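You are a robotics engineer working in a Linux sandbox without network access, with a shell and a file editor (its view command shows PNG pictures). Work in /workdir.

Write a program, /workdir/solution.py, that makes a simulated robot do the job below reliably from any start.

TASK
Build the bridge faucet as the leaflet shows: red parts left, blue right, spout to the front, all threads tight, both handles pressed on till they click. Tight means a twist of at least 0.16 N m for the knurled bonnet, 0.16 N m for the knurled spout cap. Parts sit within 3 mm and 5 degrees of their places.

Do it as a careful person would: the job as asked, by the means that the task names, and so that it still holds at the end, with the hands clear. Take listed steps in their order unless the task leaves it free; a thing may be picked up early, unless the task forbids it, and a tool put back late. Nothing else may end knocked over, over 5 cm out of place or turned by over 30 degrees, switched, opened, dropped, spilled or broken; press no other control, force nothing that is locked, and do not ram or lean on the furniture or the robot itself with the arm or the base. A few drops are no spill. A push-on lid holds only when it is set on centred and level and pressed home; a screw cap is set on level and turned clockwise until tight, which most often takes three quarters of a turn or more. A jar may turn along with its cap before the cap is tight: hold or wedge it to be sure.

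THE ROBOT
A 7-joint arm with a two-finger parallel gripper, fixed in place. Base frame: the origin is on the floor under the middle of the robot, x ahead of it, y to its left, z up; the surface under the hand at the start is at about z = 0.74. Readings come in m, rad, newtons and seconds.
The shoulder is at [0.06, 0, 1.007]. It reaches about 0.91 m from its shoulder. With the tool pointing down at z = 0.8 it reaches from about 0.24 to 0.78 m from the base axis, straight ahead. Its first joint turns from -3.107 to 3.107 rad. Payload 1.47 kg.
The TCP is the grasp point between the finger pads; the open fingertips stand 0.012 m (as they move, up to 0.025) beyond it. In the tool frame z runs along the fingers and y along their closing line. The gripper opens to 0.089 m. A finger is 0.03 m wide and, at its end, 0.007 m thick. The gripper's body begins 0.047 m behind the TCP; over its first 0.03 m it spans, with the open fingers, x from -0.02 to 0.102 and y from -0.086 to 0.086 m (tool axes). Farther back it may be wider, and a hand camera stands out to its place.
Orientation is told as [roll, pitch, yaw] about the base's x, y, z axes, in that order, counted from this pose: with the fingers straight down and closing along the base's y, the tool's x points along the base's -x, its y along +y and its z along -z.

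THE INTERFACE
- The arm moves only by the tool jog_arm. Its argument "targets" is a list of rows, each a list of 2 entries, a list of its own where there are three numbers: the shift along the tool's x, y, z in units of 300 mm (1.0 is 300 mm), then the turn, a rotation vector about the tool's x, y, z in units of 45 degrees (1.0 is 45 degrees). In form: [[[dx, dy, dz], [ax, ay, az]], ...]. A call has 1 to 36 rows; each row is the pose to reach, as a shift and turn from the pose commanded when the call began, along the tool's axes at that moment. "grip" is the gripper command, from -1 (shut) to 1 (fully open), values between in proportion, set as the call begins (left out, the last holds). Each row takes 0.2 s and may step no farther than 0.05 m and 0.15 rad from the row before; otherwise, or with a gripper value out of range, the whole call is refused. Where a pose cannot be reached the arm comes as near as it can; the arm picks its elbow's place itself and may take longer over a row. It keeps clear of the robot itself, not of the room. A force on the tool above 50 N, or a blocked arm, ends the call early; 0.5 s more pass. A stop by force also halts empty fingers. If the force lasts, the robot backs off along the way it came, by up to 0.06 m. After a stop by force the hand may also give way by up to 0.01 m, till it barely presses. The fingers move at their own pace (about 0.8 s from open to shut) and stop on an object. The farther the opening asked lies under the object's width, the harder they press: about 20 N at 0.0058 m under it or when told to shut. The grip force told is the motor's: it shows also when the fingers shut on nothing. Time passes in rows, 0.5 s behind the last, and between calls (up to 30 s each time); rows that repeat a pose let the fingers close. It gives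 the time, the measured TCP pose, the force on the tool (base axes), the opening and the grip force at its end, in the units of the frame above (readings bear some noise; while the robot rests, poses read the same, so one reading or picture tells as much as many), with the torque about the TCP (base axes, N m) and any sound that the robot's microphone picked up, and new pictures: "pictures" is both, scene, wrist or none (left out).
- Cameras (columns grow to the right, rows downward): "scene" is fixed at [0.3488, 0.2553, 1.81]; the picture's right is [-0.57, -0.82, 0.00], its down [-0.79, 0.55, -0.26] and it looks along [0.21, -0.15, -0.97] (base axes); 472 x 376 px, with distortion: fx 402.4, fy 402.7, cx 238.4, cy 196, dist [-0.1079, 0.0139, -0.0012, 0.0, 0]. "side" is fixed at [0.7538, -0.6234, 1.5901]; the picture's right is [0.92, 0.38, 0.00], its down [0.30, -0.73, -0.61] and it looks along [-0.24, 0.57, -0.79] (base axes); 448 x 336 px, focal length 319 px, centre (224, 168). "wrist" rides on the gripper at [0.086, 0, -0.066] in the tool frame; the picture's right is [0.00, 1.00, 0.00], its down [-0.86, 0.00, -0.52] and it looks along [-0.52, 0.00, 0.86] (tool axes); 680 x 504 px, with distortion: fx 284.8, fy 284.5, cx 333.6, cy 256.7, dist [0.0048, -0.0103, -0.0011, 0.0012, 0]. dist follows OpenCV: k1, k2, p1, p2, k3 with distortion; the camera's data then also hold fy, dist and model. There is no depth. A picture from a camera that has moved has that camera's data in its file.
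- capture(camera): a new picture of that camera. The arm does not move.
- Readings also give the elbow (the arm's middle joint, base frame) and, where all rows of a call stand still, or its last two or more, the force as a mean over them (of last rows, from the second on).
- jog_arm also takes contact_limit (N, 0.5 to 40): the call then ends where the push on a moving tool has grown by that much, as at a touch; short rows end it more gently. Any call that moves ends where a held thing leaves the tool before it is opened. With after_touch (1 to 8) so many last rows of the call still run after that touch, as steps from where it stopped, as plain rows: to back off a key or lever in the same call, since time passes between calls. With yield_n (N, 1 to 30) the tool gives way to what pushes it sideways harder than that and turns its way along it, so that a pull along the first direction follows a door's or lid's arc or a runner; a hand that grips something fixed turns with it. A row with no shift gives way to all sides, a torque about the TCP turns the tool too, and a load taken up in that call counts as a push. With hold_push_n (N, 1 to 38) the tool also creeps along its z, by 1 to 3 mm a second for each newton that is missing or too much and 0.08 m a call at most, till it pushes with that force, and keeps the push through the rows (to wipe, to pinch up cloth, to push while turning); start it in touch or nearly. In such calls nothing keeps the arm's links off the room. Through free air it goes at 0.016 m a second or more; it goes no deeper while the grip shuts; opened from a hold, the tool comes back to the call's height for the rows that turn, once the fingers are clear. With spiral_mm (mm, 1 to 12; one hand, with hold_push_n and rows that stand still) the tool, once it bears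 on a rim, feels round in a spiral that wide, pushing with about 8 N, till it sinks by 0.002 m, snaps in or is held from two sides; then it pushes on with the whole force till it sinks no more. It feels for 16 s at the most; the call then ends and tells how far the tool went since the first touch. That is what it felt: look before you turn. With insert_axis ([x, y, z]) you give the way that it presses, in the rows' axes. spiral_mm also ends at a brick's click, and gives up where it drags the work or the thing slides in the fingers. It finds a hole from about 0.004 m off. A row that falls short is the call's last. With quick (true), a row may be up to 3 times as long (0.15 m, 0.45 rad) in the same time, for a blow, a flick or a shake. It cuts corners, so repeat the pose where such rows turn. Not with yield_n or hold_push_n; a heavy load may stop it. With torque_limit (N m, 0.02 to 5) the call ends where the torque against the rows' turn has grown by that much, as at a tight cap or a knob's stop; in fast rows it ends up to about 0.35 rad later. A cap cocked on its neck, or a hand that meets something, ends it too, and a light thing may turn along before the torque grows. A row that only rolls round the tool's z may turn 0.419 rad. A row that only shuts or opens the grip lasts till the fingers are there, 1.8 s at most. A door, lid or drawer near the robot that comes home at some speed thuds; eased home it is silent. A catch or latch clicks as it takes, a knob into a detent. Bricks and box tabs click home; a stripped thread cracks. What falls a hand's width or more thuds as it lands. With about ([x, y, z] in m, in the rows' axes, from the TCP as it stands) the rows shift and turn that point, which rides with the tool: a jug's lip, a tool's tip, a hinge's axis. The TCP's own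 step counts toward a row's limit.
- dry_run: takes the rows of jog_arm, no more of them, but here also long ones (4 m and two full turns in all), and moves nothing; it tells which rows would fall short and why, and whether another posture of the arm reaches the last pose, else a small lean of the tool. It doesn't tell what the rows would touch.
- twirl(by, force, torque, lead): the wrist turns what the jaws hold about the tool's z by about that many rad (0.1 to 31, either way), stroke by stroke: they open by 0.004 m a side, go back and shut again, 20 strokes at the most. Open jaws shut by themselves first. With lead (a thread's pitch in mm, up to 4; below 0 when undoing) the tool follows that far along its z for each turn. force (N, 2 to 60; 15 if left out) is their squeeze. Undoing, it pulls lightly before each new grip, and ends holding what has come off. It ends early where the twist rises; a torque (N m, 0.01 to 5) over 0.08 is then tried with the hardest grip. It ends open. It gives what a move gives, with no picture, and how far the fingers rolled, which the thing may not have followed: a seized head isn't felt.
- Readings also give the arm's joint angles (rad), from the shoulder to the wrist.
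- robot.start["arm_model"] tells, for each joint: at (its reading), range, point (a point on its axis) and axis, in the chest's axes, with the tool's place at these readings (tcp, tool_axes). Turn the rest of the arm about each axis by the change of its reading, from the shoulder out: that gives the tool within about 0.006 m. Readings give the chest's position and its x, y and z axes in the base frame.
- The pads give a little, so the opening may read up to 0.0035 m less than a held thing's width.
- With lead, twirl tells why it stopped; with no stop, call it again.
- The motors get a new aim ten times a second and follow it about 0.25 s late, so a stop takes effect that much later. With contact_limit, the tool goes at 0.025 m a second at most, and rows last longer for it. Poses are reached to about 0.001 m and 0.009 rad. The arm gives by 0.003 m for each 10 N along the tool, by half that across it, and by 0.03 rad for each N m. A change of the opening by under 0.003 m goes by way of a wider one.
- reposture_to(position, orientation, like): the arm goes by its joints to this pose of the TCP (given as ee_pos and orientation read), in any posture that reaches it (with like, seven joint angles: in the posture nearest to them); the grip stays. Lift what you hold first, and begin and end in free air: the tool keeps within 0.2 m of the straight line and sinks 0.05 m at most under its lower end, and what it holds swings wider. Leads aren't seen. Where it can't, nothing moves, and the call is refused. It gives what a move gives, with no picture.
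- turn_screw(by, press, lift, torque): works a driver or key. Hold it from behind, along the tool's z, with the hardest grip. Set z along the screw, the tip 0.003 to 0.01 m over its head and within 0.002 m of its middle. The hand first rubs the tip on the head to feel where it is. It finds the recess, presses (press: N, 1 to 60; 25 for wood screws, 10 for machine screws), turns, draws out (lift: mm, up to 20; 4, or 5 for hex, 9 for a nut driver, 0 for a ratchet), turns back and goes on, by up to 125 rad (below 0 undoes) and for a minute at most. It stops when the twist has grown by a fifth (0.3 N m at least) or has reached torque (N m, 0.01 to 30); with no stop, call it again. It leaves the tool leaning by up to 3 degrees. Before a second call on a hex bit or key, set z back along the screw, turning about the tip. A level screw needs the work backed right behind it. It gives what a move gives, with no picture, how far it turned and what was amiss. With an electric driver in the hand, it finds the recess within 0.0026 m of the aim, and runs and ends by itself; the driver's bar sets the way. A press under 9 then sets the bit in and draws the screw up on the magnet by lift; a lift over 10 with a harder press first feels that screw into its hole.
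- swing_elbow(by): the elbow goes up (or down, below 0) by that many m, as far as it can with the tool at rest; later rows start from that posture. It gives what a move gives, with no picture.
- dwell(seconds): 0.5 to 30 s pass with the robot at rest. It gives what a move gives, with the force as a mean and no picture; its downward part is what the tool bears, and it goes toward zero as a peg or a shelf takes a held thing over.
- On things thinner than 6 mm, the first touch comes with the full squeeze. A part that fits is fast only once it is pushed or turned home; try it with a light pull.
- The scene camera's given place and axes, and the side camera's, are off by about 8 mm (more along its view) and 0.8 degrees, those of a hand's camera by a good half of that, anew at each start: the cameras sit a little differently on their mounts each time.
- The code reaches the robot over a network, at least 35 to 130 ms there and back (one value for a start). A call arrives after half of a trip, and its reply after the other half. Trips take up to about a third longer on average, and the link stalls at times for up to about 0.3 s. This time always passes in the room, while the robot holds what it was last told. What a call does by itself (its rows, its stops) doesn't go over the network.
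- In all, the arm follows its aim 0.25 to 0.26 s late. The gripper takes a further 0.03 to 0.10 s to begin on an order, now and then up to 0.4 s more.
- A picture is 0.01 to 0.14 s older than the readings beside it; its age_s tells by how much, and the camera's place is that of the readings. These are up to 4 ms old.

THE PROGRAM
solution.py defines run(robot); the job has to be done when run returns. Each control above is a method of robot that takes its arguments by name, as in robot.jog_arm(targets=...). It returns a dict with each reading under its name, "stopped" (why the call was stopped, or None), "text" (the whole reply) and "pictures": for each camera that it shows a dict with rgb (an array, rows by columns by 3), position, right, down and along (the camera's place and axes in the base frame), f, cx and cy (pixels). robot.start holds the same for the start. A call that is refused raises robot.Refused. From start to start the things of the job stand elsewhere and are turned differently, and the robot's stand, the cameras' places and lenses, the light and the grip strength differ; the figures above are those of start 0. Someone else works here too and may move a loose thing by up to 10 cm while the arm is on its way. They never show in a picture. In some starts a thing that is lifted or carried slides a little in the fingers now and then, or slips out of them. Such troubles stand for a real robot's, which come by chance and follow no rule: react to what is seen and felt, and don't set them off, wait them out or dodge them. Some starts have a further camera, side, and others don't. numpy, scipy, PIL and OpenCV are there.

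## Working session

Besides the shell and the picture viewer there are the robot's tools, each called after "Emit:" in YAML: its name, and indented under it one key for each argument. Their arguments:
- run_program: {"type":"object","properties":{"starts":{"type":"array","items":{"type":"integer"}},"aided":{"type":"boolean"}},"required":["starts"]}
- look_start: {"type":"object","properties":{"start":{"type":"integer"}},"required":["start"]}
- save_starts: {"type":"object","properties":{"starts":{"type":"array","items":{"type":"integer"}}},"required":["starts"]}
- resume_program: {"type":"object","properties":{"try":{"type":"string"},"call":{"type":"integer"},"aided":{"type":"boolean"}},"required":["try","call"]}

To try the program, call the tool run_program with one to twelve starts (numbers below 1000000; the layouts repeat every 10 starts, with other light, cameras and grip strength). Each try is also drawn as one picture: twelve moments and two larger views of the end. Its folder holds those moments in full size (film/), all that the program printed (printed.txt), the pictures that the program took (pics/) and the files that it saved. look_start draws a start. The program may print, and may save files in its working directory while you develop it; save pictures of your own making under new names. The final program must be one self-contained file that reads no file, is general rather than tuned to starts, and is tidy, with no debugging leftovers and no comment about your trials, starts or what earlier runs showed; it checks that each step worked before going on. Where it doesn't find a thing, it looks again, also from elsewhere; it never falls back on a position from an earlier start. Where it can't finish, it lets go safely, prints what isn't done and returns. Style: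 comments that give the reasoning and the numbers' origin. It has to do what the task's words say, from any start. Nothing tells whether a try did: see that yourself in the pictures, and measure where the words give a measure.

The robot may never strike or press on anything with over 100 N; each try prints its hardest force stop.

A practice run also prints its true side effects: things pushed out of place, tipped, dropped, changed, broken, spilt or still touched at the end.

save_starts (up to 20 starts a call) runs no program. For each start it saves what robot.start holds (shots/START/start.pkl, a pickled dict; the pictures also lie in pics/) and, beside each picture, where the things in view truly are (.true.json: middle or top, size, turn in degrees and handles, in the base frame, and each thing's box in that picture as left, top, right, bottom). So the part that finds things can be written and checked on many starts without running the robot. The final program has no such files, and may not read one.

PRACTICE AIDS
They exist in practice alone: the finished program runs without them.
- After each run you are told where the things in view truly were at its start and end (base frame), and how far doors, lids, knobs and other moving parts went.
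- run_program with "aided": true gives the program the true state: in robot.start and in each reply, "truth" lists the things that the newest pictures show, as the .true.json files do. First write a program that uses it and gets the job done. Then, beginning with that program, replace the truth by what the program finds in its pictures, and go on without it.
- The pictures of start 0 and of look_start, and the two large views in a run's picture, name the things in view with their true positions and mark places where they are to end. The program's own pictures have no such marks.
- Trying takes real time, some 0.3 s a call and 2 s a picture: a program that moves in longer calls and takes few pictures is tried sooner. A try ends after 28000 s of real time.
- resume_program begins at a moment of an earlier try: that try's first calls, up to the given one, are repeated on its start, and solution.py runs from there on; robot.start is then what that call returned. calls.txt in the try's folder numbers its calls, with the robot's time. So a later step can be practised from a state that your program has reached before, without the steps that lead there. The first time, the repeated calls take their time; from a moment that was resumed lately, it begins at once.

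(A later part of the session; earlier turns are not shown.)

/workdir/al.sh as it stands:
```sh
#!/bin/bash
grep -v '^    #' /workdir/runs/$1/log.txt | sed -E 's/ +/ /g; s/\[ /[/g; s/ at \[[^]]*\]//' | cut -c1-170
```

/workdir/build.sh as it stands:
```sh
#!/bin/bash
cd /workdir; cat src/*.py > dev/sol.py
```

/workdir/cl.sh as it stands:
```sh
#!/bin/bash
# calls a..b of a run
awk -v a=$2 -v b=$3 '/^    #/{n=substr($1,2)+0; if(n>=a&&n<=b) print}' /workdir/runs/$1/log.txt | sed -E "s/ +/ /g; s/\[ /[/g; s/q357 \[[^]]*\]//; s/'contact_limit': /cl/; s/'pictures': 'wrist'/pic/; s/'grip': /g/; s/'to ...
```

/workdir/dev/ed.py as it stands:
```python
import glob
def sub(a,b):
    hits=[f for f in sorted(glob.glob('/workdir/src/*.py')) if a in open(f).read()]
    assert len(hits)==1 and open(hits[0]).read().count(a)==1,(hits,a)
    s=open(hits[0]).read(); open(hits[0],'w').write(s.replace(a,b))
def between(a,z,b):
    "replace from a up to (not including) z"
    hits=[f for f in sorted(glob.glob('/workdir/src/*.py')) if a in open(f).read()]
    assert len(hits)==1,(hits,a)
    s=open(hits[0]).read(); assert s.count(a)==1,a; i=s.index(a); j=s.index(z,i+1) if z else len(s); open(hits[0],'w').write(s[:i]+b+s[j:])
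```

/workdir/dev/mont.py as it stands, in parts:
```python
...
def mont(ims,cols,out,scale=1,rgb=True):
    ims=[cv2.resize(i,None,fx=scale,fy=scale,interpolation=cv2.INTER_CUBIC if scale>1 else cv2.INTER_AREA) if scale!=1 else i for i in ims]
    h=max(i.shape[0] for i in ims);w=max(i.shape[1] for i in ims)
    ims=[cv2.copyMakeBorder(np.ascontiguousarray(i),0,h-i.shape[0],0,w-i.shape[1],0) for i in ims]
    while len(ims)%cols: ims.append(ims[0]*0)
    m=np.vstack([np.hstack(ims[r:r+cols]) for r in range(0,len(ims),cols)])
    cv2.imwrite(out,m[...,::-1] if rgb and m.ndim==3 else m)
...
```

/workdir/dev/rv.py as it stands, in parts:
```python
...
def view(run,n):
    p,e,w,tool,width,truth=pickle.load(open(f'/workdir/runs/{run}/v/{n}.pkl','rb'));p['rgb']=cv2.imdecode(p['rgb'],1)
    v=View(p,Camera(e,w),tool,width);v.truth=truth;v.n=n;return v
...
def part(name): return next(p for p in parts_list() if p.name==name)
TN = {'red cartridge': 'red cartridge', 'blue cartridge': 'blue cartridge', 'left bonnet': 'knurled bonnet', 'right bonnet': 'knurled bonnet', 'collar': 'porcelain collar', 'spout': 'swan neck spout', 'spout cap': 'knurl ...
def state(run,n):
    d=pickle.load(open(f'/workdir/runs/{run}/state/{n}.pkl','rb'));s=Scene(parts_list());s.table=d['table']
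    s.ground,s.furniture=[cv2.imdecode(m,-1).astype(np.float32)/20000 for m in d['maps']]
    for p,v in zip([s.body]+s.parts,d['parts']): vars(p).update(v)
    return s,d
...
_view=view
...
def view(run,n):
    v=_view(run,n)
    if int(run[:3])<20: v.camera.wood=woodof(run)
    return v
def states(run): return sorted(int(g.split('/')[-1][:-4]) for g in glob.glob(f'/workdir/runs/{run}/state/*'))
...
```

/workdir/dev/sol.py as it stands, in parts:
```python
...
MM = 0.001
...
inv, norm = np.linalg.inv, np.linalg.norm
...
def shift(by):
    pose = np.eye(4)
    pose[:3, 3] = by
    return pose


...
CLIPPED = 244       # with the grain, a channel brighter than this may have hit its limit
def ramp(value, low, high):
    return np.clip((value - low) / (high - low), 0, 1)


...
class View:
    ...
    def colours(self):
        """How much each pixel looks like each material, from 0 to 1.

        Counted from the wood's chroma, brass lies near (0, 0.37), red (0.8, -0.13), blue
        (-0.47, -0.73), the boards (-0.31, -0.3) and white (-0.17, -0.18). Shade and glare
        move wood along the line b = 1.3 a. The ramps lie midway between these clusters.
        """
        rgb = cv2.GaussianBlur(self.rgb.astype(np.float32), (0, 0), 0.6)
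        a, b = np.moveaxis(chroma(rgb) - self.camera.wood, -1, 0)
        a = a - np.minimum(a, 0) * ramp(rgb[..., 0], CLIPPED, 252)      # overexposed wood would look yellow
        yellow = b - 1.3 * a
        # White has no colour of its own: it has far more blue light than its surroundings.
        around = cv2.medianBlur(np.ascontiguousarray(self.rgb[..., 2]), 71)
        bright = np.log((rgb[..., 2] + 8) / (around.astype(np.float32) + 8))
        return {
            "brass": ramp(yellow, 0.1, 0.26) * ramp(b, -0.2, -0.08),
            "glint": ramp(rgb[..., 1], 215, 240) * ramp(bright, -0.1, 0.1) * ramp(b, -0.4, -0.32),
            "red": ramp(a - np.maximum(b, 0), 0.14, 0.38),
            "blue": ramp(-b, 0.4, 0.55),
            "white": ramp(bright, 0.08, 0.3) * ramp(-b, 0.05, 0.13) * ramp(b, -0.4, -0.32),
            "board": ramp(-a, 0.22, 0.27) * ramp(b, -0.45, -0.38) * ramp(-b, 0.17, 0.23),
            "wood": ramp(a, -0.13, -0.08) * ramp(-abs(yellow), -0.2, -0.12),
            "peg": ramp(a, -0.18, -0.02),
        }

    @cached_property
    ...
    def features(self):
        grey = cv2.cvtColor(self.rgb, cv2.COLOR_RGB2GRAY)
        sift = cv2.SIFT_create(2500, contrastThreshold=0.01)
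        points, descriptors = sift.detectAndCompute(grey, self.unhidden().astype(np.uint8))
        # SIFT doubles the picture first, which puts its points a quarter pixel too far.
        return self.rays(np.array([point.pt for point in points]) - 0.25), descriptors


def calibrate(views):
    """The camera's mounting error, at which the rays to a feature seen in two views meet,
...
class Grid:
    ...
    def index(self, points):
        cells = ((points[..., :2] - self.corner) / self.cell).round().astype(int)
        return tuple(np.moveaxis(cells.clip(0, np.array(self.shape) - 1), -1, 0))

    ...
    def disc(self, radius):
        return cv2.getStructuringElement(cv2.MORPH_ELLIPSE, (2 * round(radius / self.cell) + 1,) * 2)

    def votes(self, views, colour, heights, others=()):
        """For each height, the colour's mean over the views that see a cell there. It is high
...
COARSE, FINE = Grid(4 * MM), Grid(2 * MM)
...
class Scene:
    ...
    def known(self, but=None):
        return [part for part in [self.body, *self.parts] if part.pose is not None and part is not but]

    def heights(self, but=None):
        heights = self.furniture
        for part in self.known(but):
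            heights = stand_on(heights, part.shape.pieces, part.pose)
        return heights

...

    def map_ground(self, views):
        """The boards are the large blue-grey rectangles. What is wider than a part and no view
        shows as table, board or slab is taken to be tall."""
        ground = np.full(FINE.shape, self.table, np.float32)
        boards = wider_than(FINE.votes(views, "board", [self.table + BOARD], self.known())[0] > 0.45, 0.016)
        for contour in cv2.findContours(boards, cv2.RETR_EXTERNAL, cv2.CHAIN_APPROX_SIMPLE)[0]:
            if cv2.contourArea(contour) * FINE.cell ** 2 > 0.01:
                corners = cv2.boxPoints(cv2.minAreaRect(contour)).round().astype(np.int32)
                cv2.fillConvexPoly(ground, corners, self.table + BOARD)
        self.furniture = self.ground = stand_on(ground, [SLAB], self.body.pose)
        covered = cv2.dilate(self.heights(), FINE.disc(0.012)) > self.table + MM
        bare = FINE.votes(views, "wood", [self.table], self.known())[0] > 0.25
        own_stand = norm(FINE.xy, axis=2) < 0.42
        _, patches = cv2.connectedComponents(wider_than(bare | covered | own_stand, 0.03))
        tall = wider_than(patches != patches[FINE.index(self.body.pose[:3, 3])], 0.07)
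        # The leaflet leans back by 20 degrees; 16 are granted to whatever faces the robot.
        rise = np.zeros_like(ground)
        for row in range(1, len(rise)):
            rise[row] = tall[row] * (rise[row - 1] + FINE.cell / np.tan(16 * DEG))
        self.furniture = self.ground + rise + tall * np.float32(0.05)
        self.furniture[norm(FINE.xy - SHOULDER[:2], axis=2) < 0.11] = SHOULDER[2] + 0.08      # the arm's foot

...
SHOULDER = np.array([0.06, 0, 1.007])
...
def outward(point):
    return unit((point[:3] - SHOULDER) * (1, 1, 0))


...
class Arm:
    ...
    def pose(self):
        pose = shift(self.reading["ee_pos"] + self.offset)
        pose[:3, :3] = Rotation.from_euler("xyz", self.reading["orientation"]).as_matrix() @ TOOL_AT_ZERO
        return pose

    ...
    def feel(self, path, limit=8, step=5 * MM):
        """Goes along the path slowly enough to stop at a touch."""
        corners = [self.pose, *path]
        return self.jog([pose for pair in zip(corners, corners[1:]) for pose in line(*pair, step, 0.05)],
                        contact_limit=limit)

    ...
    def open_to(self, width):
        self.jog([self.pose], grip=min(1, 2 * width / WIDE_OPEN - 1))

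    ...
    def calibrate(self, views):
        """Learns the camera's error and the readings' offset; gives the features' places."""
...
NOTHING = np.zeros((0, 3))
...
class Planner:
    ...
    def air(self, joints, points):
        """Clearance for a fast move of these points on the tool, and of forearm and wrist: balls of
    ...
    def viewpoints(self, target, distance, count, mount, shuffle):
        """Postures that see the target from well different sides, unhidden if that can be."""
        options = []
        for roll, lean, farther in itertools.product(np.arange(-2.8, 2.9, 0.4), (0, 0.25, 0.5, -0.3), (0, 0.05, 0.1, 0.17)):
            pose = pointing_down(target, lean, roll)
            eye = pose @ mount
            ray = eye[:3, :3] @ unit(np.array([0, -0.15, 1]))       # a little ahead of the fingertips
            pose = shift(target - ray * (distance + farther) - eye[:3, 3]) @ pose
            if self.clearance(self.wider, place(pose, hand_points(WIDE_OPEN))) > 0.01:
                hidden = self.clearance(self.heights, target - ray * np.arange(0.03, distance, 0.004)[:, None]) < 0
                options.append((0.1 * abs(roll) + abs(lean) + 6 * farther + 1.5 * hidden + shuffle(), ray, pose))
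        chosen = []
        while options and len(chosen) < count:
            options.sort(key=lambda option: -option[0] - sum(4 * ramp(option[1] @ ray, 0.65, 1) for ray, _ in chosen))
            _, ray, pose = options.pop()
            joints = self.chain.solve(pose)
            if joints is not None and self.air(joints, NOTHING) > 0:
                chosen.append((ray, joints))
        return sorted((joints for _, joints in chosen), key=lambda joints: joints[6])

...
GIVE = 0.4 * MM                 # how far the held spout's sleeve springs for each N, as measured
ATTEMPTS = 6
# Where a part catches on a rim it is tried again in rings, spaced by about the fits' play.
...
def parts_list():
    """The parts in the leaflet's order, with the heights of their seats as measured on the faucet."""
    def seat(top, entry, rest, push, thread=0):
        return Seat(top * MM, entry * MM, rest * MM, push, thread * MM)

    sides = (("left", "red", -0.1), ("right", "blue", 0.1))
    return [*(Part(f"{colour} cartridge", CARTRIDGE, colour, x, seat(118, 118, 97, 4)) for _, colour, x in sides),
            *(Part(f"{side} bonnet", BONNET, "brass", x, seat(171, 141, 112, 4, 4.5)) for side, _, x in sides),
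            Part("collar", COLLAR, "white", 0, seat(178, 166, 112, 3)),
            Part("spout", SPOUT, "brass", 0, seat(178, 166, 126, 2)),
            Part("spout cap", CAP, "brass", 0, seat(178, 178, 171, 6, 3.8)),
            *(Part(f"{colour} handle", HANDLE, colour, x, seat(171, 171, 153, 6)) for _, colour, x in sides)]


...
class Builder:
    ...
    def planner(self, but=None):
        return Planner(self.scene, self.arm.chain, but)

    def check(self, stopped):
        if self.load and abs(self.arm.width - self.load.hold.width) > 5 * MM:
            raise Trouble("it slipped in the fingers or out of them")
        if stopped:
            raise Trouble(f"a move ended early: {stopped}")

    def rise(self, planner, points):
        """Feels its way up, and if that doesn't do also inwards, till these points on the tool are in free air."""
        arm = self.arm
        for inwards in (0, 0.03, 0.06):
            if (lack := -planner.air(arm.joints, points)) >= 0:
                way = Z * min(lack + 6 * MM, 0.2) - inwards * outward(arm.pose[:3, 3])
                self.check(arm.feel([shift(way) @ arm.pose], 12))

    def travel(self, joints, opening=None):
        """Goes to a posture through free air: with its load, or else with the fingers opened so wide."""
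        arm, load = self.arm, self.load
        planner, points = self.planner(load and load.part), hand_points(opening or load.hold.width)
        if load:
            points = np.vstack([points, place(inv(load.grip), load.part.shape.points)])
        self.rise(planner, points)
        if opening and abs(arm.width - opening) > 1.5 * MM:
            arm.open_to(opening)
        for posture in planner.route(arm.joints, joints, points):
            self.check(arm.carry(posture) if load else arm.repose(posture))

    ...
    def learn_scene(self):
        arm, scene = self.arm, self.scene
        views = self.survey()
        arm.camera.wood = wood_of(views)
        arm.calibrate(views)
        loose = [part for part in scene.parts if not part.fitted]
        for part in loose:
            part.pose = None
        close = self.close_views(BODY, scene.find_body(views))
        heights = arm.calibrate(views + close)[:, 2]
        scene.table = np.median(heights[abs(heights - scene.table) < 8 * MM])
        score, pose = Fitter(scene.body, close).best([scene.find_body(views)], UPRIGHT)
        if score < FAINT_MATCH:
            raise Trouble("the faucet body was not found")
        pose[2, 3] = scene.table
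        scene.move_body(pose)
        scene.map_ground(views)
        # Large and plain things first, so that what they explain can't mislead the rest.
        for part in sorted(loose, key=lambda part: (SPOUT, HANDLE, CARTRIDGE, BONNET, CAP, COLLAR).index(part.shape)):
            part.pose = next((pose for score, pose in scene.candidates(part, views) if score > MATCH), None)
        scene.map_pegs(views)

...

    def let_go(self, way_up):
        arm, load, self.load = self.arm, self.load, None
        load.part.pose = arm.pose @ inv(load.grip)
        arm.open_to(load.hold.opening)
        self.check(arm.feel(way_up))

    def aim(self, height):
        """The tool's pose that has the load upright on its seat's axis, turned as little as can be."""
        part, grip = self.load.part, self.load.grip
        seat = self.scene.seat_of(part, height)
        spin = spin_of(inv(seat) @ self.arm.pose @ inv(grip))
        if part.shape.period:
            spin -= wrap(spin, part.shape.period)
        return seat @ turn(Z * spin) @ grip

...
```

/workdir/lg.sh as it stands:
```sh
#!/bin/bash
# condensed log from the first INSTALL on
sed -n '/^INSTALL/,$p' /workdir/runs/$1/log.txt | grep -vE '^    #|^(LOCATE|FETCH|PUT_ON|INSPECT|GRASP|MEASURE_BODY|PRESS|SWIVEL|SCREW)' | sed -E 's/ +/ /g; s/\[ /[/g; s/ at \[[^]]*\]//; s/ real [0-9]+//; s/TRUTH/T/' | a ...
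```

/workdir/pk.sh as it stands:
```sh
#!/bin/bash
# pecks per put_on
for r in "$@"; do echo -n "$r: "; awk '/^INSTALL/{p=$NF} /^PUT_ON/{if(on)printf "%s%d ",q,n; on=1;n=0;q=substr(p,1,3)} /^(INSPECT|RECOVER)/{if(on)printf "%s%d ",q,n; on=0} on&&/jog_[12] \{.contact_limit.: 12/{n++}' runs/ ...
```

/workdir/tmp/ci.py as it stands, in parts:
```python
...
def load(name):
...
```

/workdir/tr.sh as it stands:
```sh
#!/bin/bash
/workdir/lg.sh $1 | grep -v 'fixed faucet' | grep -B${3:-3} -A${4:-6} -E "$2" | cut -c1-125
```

```bash
cd /workdir && python3 - <<'EOF'
import sys; sys.path.insert(0,'dev')
from ed import *
between('''        """Feels its way up, and if that doesn't do also inwards''','''    def travel(''','''        """Feels its way up till these points on the tool are in free air; if that doesn't do, also
        towards the middle of the arm's reach."""
        arm = self.arm
        for share in (0, 0.1, 0.2):
            if (lack := -planner.air(arm.joints, points)) >= 0:
                here = arm.pose[:3, 3]
                aside = share * (SHOULDER + 0.45 * outward(here) - here)
                self.check(arm.feel([shift((*aside[:2], min(lack + 6 * MM, 0.2))) @ arm.pose], 12))

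''')
sub("if joints is not None and self.air(joints, NOTHING) > 0:\n                chosen","if joints is not None and self.air(joints, NOTHING) > 5 * MM:\n                chosen")
between('''    def let_go(self, way_up):''','''    def aim(''','''    def let_go(self, way_up):
        """The fingers first draw back along themselves: one may be under the spout's arch."""
        arm, load, self.load = self.arm, self.load, None
        load.part.pose = arm.pose @ inv(load.grip)
        arm.open_to(load.hold.opening)
        back = -0.02 * arm.pose[:3, 2]
        self.check(arm.feel([shift(back) @ arm.pose, *(shift(back * (1, 1, 0)) @ way_up)]))

''')
EOF
./build.sh; for s in 50 51 52 53 54 56 57 59; do echo -n "$s: "; ./lg.sh 026_start$s | awk '/^DROP /{printf "\n  %s:", $0; on=1} /fixed [^f]/{on=0} on&&/loose/{t=$0; sub(/.*\] tilt /,"",t); sub(/ dyaw.*/,"",t)} on&&/pick/{printf " [true tilt %s: h%s sl%s tt%s ->%s]", t,$3,$5,$(NF-2),$NF}'; echo; done; ./pk.sh $(cd runs; ls -d 026*)
```

```text
50: 
  DROP collar: [true tilt 0: h0/16 sl0 tt0 ->None]
  DROP red handle: [true tilt 50: h1/16 sl40 tt10 ->0] [true tilt 0: h0/16 sl0 tt0 ->None]
  DROP blue handle: [true tilt 0: h0/6 sl0 tt0 ->None]
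51: 
  DROP red cartridge: [true tilt 0: h0/16 sl10 tt10 ->None]
  DROP red handle: [true tilt 63: h1/16 sl30 tt34 ->0] [true tilt 0: h0/16 sl0 tt0 ->None]
52: 
  DROP spout: [true tilt 111: h1/16 sl140 tt29 ->111] [true tilt 93: h1/16 sl50 tt44 ->None]
53: 
54: 
  DROP collar: [true tilt 0: h0/16 sl0 tt0 ->None]
56: 
  DROP collar: [true tilt 180: h0/16 sl0 tt0 ->None]
  DROP red handle: [true tilt 0: h0/16 sl10 tt10 ->None]
  DROP blue handle: [true tilt 50: h1/16 sl20 tt30 ->0] [true tilt 0: h0/16 sl0 tt0 ->None]
57: 
  DROP blue cartridge: [true tilt 107: h0/16 sl50 tt57 ->None]
  DROP right bonnet: [true tilt 0: h0/16 sl20 tt20 ->None]
  DROP collar: [true tilt 0: h0/16 sl0 tt1 ->None]
  DROP spout: [true tilt 93: h1/16 sl70 tt23 ->None]
59: 
  DROP red cartridge: [true tilt 81: h1/16 sl70 tt12 ->82] [true tilt 90: h0/16 sl90 tt0 ->None]
  DROP right bonnet: [true tilt 0: h0/16 sl0 tt0 ->None]
  DROP spout cap: [true tilt 0: h0/16 sl10 tt10 ->None]
026_start50: car0 car0 bon0 bon0 col0 col13 spo0 cap0 han0 han0 han0 han0 
026_start51: car0 car0 car0 bon0 bon0 col0 spo0 cap0 han0 han0 han0 
026_start52: car0 car0 bon0 bon0 col4 spo0 spo0 cap0 han0 han0 
026_start53: car2 car0 bon0 bon0 col0 spo0 cap0 han0 han0 
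026_start54: car0 car0 bon0 bon0 col0 col0 spo0 cap1 han0 han0 
026_start56: car0 car0 bon0 bon0 col0 col0 spo0 cap0 han0 han2 han0 han0 
026_start57: car0 car0 car0 bon0 bon0 bon0 col0 col0 spo0 spo1 cap0 han0 han0 
026_start59: car0 car0 car0 bon0 bon0 bon0 col0 spo0 cap0 cap0 han0 han0 
```

```bash
cd /workdir && ./tr.sh 026_start50 'DROP collar' 0 26 | cut -c1-140; grep -A30 'DROP collar' <(./al.sh 026_start50) | grep 'fixed faucet'
```

```text
DROP collar
TROUBLE it slipped in the fingers or out of them
RECOVER #390
INSTALL #402 collar
 loose collar v[70, 71, 72] 1.25 tilt 0.0 T d[1.4 -1.4 0.1] tilt 0
 pick hold 0/16 slant 0 grip [-0. 0. 27.3] tooltilt 0 then None
1; held v74 0.00 tilt 0.3 T d[0.6 -0.8 0.2] tilt 0 moved [0.1 0. 0.3] 0.3
 held v75 0.00 tilt 0.4 T d[0.5 -1.4 -0.9] tilt 0 moved [0.1 0. 0.7] 0.4 seat [0.3 -0.5 197. ]
6; held v76 0.00 tilt 0.1 T d[0.1 -0.5 0.1] tilt 0 moved [0. 0. 0.2] 0.0 seat [0.3 -0. 139.9]
 held v77 0.00 tilt 0.1 T d[0.1 -0.4 -0.3] tilt 0 moved [0. 0. 0.1] 0.1 seat [0.4 -0.1 142.6]
 held v78 0.00 tilt 0.2 T d[0.2 -0.9 -0.2] tilt 0 moved [0.1 -0. 0.4] 0.3 seat [0. 0.1 145.7]
 held v79 0.00 tilt 0.2 T d[0.4 -0.6 0.2] tilt 0 moved [0.1 -0. 0.3] 0.3 seat [0.2 -0.2 148.1]
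 held v80 0.00 tilt 0.1 T d[0.4 -0.7 -0.7] tilt 0 moved [0.1 -0. 0.2] 0.3 seat [0. -0.1 151.2]
 held v81 0.00 tilt 0.5 T d[0.4 -0.6 -0.4] tilt 0 moved [0.1 -0. 0.2] 0.3 seat [0.2 -0.3 154.5]
 held v82 0.00 tilt 0.6 T d[0.4 -0.7 -0.5] tilt 0 moved [0.1 0. 0.7] 0.4 seat [0. -0.3 157.4]
 held v83 0.00 tilt 0.5 T d[0. -1. -0.2] tilt 0 moved [0.1 0. 0.4] 0.4 seat [-0. 0.3 160.6]
 held v84 0.00 tilt 0.6 T d[0.2 -1.2 -0.5] tilt 0 moved [0.2 0. 0.7] 0.5 seat [-0.2 0.3 161.4]
 held v85 0.00 tilt 0.6 T d[0.3 -0.6 -0.9] tilt 0 moved [0.1 0. 0.6] 0.5 seat [0.1 -0.2 160. ]
 held v86 0.00 tilt 0.5 T d[0.3 -0.6 -0.4] tilt 0 moved [0.1 0. 0.6] 0.4 seat [0.2 -0.2 159.5]
 held v87 0.00 tilt 0.6 T d[0.5 -1.5 -0.1] tilt 0 moved [0.1 0. 0.6] 0.4 seat [-0.6 0.1 164.8]
 held v88 0.00 tilt 0.6 T d[0.7 -1.1 -0.9] tilt 0 moved [0.1 0. 0.7] 0.5 seat [-1.3 0.3 168. ]
8; fixed collar v[89, 90, 91] 0.69 tilt 0.5 T d[1.2 -1.4 0.5] tilt 0 seat [-0.3 0.4 112.4]
INSTALL #502 spout
 loose spout v[92, 93, 94] 1.10 tilt 2.2 T d[0.8 -1.5 -1.6] tilt 2 dyaw 0.3
 pick hold 0/16 slant 0 grip [-0. -65. 91.] tooltilt 2 then None
3; held v96 0.00 tilt 2.1 T d[0.2 -1.4 -2. ] tilt 2 dyaw -1.1 moved [0.5 0.3 -0.4] 0.3
 held v97 0.00 tilt 0.2 T d[-0.1 -0.5 -1.3] tilt 1 dyaw 0.2 moved [0.6 -0.7 -0.4] 0.4 seat [0.8 1.8 208.4] spin 1.0
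 fixed faucet body v[66, 67, 68, 69] 0.94 tilt 0.0 TRUTH d[1.4 -1.6 -0.4] tilt 0 dyaw 0.2
```

```bash
cd /workdir && ./cl.sh 026_start50 428 452 | cut -c1-100 | sed -E 's/ w 0.*[0-9] +(STOP)?/ \1/'; grep -c STOP <(./cl.sh 026_start50 428 452)
```

```text
 #428 814.2 jog_1 [652.6 68.1 195.8] F [0.1 0.4 0.8] [-0.04 0.01 0.02] 
 #429 816.6 jog_9 {cl3} [652.5 67.9 186.8] F [-0.7 0.6 -1.3] [0.02 -0.03 0.03] 
 #430 819.0 jog_9 {cl3} [652.6 67.8 179.2] F [0.3 0.2 0.5] [0.0 0.0 -0.02] 
 #431 821.8 jog_9 {cl3} [652.6 68.1 171.9] F [-0.3 -0.2 -0.6] [-0.02 0.04 -0.03] STOP
 #432 823.5 jog_9 {cl3} [652.9 68.4 169.5] F [-1.5 0.2 -0.5] [0.0 0.01 0.0] STOP row 
 #433 825.1 jog_9 {cl3} [652.5 68.1 167.3] F [-0.1 0.6 -0.5] [0.05 0.01 0.02] STOP ro
 #434 826.6 jog_9 {cl3} [653. 68.4 164. ] F [-0.3 0.4 -0.2] [0.03 0.03 0.02] STOP row
 #435 827.8 jog_9 {cl3} [653. 68.4 163.9] F [-1.0 -0.4 -0.3] [0.04 0.06 -0.01] STOP r
 #436 828.6 jog_1 {cl12} [652.9 68.4 167.4] F [-2.6 0.8 -0.4] [0.01 0.06 0.0] 
 #437 829.4 jog_1 {pic} [652.9 68.4 167.5] F [-2.57 1.15 -0.36] [0.03 0.02 -0.01] 
 #438 831.0 jog_9 {cl3} [652.8 68.4 167.6] F [-0.8 0.8 -0.3] [-0.03 0.03 0.01] STOP r
 #439 831.8 jog_1 {cl12} [652.9 68.5 170. ] F [-3.3 0.7 -0.6] [0.03 0.0 0.03] 
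 #440 832.6 jog_1 {pic} [652.9 68.5 170.1] F [-2.79 0.7 -1.78] [-0.01 0.06 0.0] 
 #441 834.2 jog_9 {cl3} [652.8 68.5 170.3] F [0.2 -0.1 0.2] [0.03 0.01 0.03] STOP row
 #442 835.0 jog_1 {cl12} [652.9 68.1 173.4] F [-3.1 0.5 -1.7] [-0.01 0.05 -0.01] 
 #443 835.8 jog_1 {pic} [652.9 68.1 173.5] F [-2.88 0.03 -1.04] [0.05 0.04 0.04] 
 #444 837.4 jog_9 {cl3} [652.8 68.1 173.6] F [-0.9 0.1 -0.4] [-0.01 -0.03 0.01] STOP 
 #445 838.2 jog_1 {cl12} [653.1 68.3 175.7] F [-3.2 -0.3 -1.2] [-0.01 0.08 0.03] 
 #446 839.0 jog_1 {pic} [653.1 68.4 175.8] F [-3.19 -0.31 -1.69] [0.0 0.06 0.02] 
 #447 840.8 jog_9 {cl3} [653. 68.3 175.9] F [-0.3 0.5 -0.4] [0.02 0.03 -0.03] STOP ro
 #448 841.6 jog_1 {cl12} [653.1 68.2 178.8] F [-3.4 0.3 -1.5] [-0.01 0.03 0.01] 
 #449 842.4 jog_1 {pic} [653.1 68.2 178.8] F [-3.24 1.27 -0.97] [0.0 0.04 0.01] 
 #450 844.1 jog_9 {cl3} [653.1 68.2 178.9] F [-0.6 0.6 -0.1] [-0.03 0.02 0.03] STOP r
 #451 844.9 jog_1 {cl12} [653. 68.3 182.1] F [-2.5 1.2 -0.3] [0.05 0.06 -0.01] 
 #452 845.8 jog_1 {pic} [653. 68.3 182.1] F [-2.9 0.97 -0.54] [0.01 0.05 0.05] 
10
```

```bash
cd /workdir && python3 - <<'EOF'
import sys; sys.path.insert(0,'dev')
from ed import *
sub('seat(178, 166, 112, 3)','seat(178, 166, 112, 5)')
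sub('ATTEMPTS = 6','ATTEMPTS = 8')
import json,glob
for st in range(10):
    T={}
    for f in glob.glob(f'shots/{st}/**/*.true.json',recursive=True)+glob.glob(f'shots/{st+10}/**/*.true.json',recursive=True):
        j=json.load(open(f)); j=j if isinstance(j,list) else j.get('things',j)
        for t in j: T[t['name']]=t
    print(st,'; '.join(f"{n[:12]} {t.get('centre',t.get('middle'))[:2]} y{t.get('yaw',t.get('turn'))}"+(f" {t['size']}" if st<2 or 'board' not in n and 'leaf' not in n and 'faucet' not in n else '') for n,t in T.items() if not any(k in n for k in('cartridge','knurled','handle','porcelain','swan'))))
EOF
./build.sh; python3 - <<'EOF'
import sys; sys.path.insert(0,'/workdir/dev')
from rv import *
T=[]
for n in (40,41,42,33,34,35,36,37,38,39):
    run=f'025_start{n}';s,d=state(run,states(run)[0]);H=((s.heights()-s.table)/.25).clip(0,1)**.5
    T.append(cv2.resize(cv2.applyColorMap((H*255).astype(np.uint8),cv2.COLORMAP_VIRIDIS)[::-1,::-1,::-1],None,fx=.5,fy=.5,interpolation=cv2.INTER_AREA))
mont(T,3,'/workdir/tmp/m.png')
EOF
```

```text
0 faucet body  [0.67, 0.083] y126.0 [0.27, 0.116, 0.178]; spout board [0.604, -0.303] y-109.0 [0.24, 0.32, 0.048]
1 faucet body  [0.483, -0.075] y-3.0 [0.27, 0.116, 0.178]; collar board [0.612, 0.283] y-87.0 [0.24, 0.32, 0.026]; spout board [0.589, -0.323] y-99.0 [0.24, 0.32, 0.048]
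2 faucet body  [0.493, -0.136] y154.0; collar board [0.606, 0.257] y-101.0
3 faucet body  [0.613, 0.001] y-84.0; collar board [0.571, 0.353] y-97.0; spout board [0.619, -0.325] y-105.0
4 faucet body  [0.632, -0.165] y-88.0; collar board [0.62, 0.125] y-90.0
5 faucet body  [0.64, -0.085] y-177.0; spout board [0.592, -0.299] y-94.0; leaflet [0.907, -0.012] y-88.0
6 faucet body  [0.48, -0.012] y-105.0; collar board [0.606, 0.332] y-94.0; spout board [0.632, -0.32] y-87.0
7 faucet body  [0.583, 0.007] y-124.0; spout board [0.586, -0.296] y-92.0
8 faucet body  [0.482, 0.045] y-8.0; spout board [0.572, -0.326] y-89.0; collar board [0.604, 0.319] y-86.0
9 faucet body  [0.523, -0.133] y158.0; collar board [0.59, 0.261] y-79.0; spout board [0.58, -0.39] y-95.0
```

View /workdir/tmp/m.png

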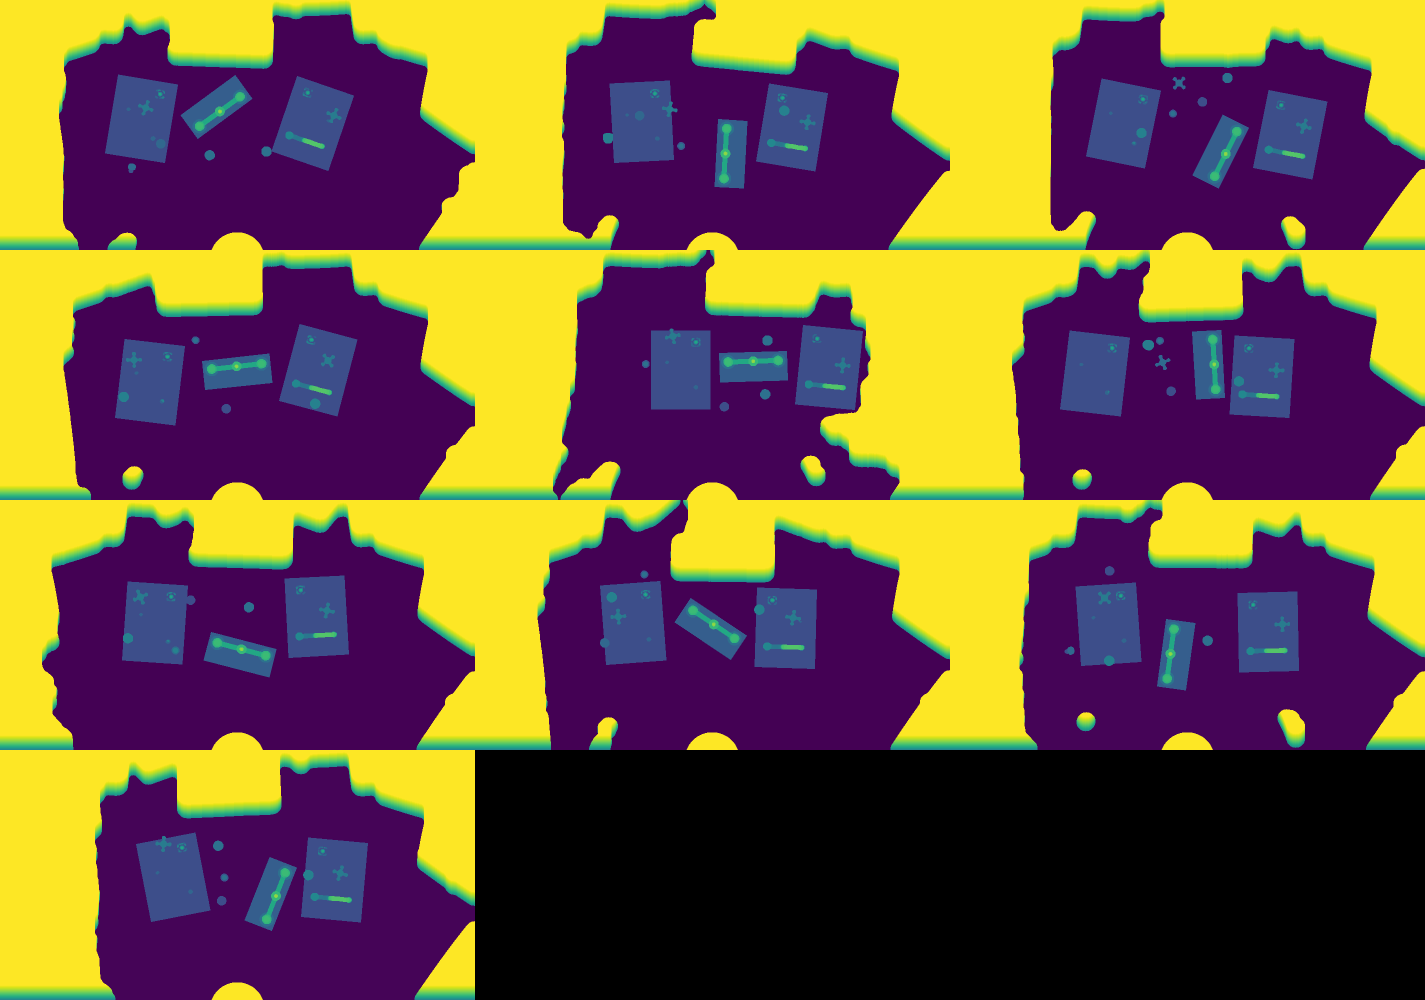

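```bash
cd /workdir && python3 - <<'EOF'
import sys; sys.path.insert(0,'/workdir/dev')
from rv import *
T=[cv2.resize(view('025_start34',n).rgb,None,fx=.7,fy=.7,interpolation=cv2.INTER_AREA) for n in (6,1,2,5,4,3)]
mont(T,3,'/workdir/tmp/m.png')
EOF
```

```text
(no output)
```

View /workdir/tmp/m.png

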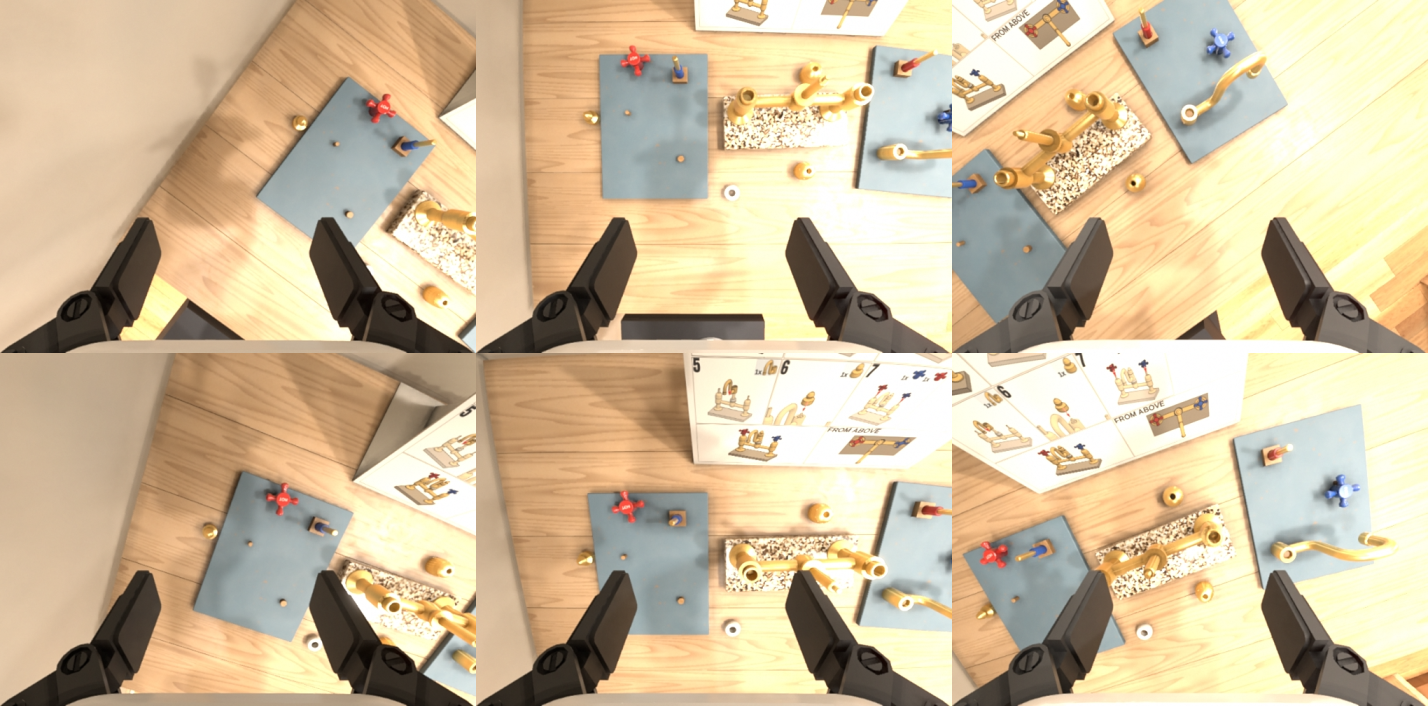

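```bash
cd /workdir && cat tmp/ls.py; cat > tmp/ft.py <<'EOF'
import sys; sys.path.insert(0,'/workdir/dev')
from rv import *
T=[]
for run in ['025_start34','024_start28','024_start24','025_start37','025_start40','025_start35']:
    s,d=state(run,states(run)[0]);V=[view(run,n) for n in range(1,11)];e,P=calibrate(V)
    H=((s.heights()-s.table)/.25).clip(0,1)**.5;im=cv2.applyColorMap((H*255).astype(np.uint8),cv2.COLORMAP_VIRIDIS)[...,::-1].copy()
    for p in P:
        i=FINE.index(p);h=p[2]-s.table;cv2.circle(im,(int(i[1]),int(i[0])),2,(255,0,0) if h>.03 else (255,255,255) if abs(h)<.005 else (0,0,0) if h<0 else (255,128,0),-1)
    T.append(cv2.resize(im[::-1,::-1],None,fx=.5,fy=.5,interpolation=cv2.INTER_AREA))
mont(T,3,'/workdir/tmp/m.png')
EOF
python3 tmp/ft.py
```

```text
# offline learn_scene on saved survey views of runs; mosaic with map -> tmp/ls_RUN.png
import sys,glob; sys.path.insert(0,'/workdir/dev')
from rv import *
cv2.setNumThreads(1)
def learn(run,gain=1):
    s0,d=state(run,min(int(g.split('/')[-1][:-4]) for g in glob.glob(f'/workdir/runs/{run}/state/*')))
    A=[view(run,n) for n in range(1,11)];V=A[:6]
    if gain!=1:
        for v in A: v.rgb=(v.rgb*gain).clip(0,255).astype(np.uint8)
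    cam=Camera(d['cam'][0],wood_of(V));T={}
    for v in A:
        v.camera=cam
        for t in v.truth: T[(t['name'],round(t['centre'][0],2),round(t['centre'][1],1))]=t
    T=list(T.values())
    s=Scene(parts_list());s.table=d['table']
    sc,pose=Fitter(s.body,A[6:]).best([s.find_body(V)],UPRIGHT);pose[2,3]=s.table;s.body.pose=pose;s.map_ground(V)
    o=f'{run} body {sc:.2f} {mm(pose[:2,3]-s0.body.pose[:2,3])} {wrap(spin_of(pose)-spin_of(s0.body.pose))/DEG:.1f}|'
    for p in sorted(s.parts,key=lambda p:(SPOUT,HANDLE,CARTRIDGE,BONNET,CAP,COLLAR).index(p.shape)):
        c=s.candidates(p,V);p.pose=next((q for sc,q in c if sc>MATCH),None)
        o+=f" {p.name.split()[-1][:3]} "+'/'.join(f'{sc*100:.0f}' for sc,_ in c[:2])
        if c:
            e=err(replace(p,name=TN[p.name]),c[0][1],T)
            if norm(e[0])>6 or abs(e[1])>15: o+=f' !!{e[0]} {e[1]}'
    s.map_pegs(V);print(o,flush=True)
    P=np.dstack([FINE.xy,np.full(FINE.shape,s.table+BOARD)]);acc=0;w=0
    for v in V:
        u=v.project(P);m=sample(v.unhidden(),u)[...,None]/norm(P-v.eye[:3,3],axis=2)[...,None]**6;acc=acc+sample(v.rgb,u)*m;w=w+m
    im=(acc/(w+1e-9)).astype(np.uint8)[...,::-1].copy()
    H=s.heights();e=cv2.morphologyEx(np.minimum(H,s.table+.05),cv2.MORPH_GRADIENT,np.ones((2,2)))>.004;im[e]=(0,0,255)
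    im[s.furniture>s.table+.06]//=2
    cv2.imwrite(f'/workdir/tmp/ls_{run}.png',im[60:460,125:825][::-1,::-1]);return s,A
if __name__=='__main__':
    for a in sys.argv[1:]: learn(a.split(':')[0],float((a+':1').split(':')[1]))
```

View /workdir/tmp/m.png

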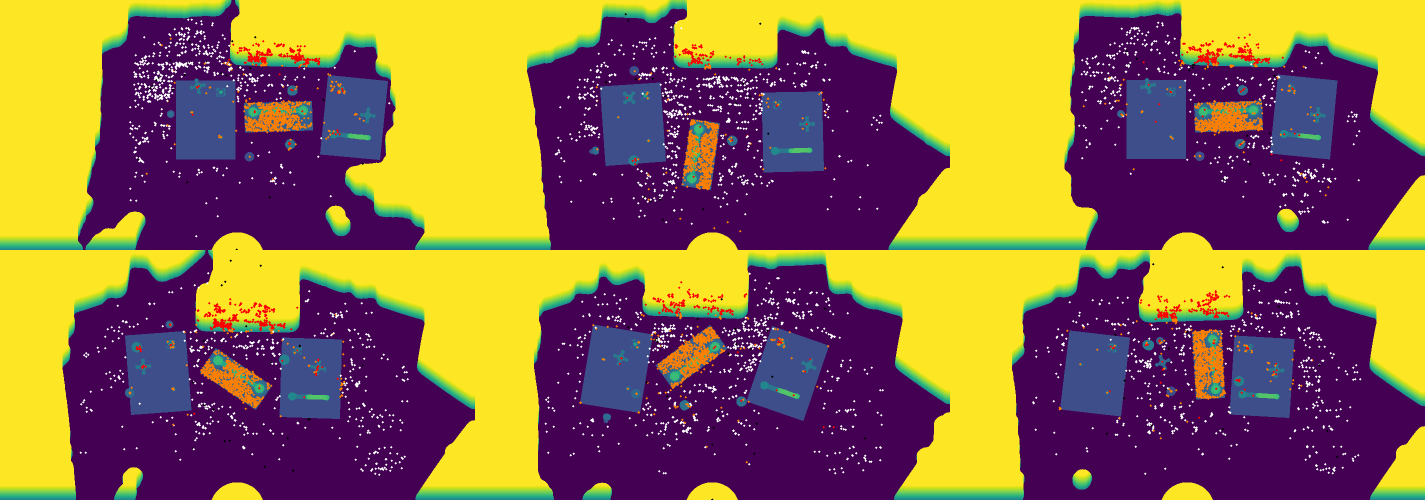

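```bash
cd /workdir && python3 - <<'EOF'
import sys; sys.path.insert(0,'dev')
from ed import *
sub('''            "peg": ramp(a, -0.18, -0.02),
''','''            "peg": ramp(a, -0.18, -0.02),
            "glare": ramp(rgb[..., 1], CLIPPED - 8, CLIPPED),
''')
sub("    def map_ground(self, views):","    def map_ground(self, views, features):")
sub('''        bare = FINE.votes(views, "wood", [self.table], self.known())[0] > 0.25
''','''        # Glare makes the table as white as the leaflet, but the leaflet's print gives features
        # higher than any small part, within 0.12 m of its every spot.
        raised = np.zeros_like(ground)
        raised[FINE.index(features[features[:, 2] > self.table + 0.04])] = 1
        printed = cv2.boxFilter(raised * ~covered, -1, FINE.disc(0.12).shape, normalize=False) > 1.5
        wood, glare = (FINE.votes(views, colour, [self.table], self.known())[0] for colour in ("wood", "glare"))
        bare = wood + glare * ~printed > 0.25
''')
sub('''        heights = arm.calibrate(views + close)[:, 2]
        scene.table = np.median(heights[abs(heights - scene.table) < 8 * MM])
''','''        features = arm.calibrate(views + close)
        scene.table = np.median(features[abs(features[:, 2] - scene.table) < 8 * MM, 2])
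''')
sub("scene.map_ground(views)","scene.map_ground(views, features)")
s=open('tmp/ls.py').read().replace("s.map_ground(V)","s.map_ground(V,calibrate(A)[1])");open('tmp/ls.py','w').write(s)
EOF
./build.sh; python3 tmp/ls.py 025_start34 024_start28:1.2 & python3 tmp/ls.py 024_start24:1.35 025_start37:1.5; wait; cp tmp/ls_025_start34.png tmp/ls_a.png; python3 tmp/ls.py 025_start34:1.15; python3 - <<'EOF'
import sys; sys.path.insert(0,'/workdir/dev')
from rv import *
mont([cv2.imread(f'/workdir/tmp/ls_{r}.png')[...,::-1] for r in ('a','025_start34','024_start28','025_start37')],2,'/workdir/tmp/m.png')
for run in sorted(glob.glob('/workdir/runs/02[456]*')+glob.glob('/workdir/runs/019*')):
    run=run.split('/')[-1];print(run[4:].replace('start',''),int(np.median(np.vstack([_view(run,n).rgb[:300] for n in (1,3,5)])[...,1])) if 0 else int(np.median(np.vstack([view(run,n).rgb[:300] for n in (1,3,5)])[...,1])),end='; ')
EOF
```

```text
024_start24 body 0.85 [ 0.  -0.1] 0.0| spo 96 han 100/8 han 99/7 car 97 car 89 bon 102/94 bon 94/26 cap 83 col 133/76
025_start34 body 0.88 [ 0. -0.] -0.0| spo 93 han 99/9 han 92/9 car 97 car 92 bon 106/105 bon 105/27 cap 87 col 129/73
024_start28 body 0.83 [ 0. -0.] 0.0| spo 93 han 98/35 han 96/9 car 97/47 car 89 bon 114/101 bon 101/31 cap 101 col 133/72
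025_start37 body 0.81 [-0.  -0.1] -0.0| spo 92 han 98/41 han 95/9 car 96/50 car 91 bon 108/106 bon 106/23 cap 89 col 122/70
025_start34 body 0.79 [-0.  0.] 179.9| spo 56 han 98/9 han 87/85 car 61 !![  0.1   0.4 -10. ] 1.8 car 93 bon 98/95 bon 95/44 cap 82/51 col 69/56 !![145.9   1.1  12.7] 24.0
20 142; 21 133; 22 158; 23 154; 24 135; 25 172; 26 154; 27 150; 28 182; 29 143; 30 168; 31 155; 23 155; 24 140; 26 154; 28 181; 31 155; 32 150; 33 164; 34 191; 35 147; 36 130; 37 142; 38 164; 39 181; 40 166; 41 165; 42 150; 45 148; 47 136; 50 159; 51 138; 52 133; 53 160; 54 132; 56 150; 57 172; 59 169; 
```

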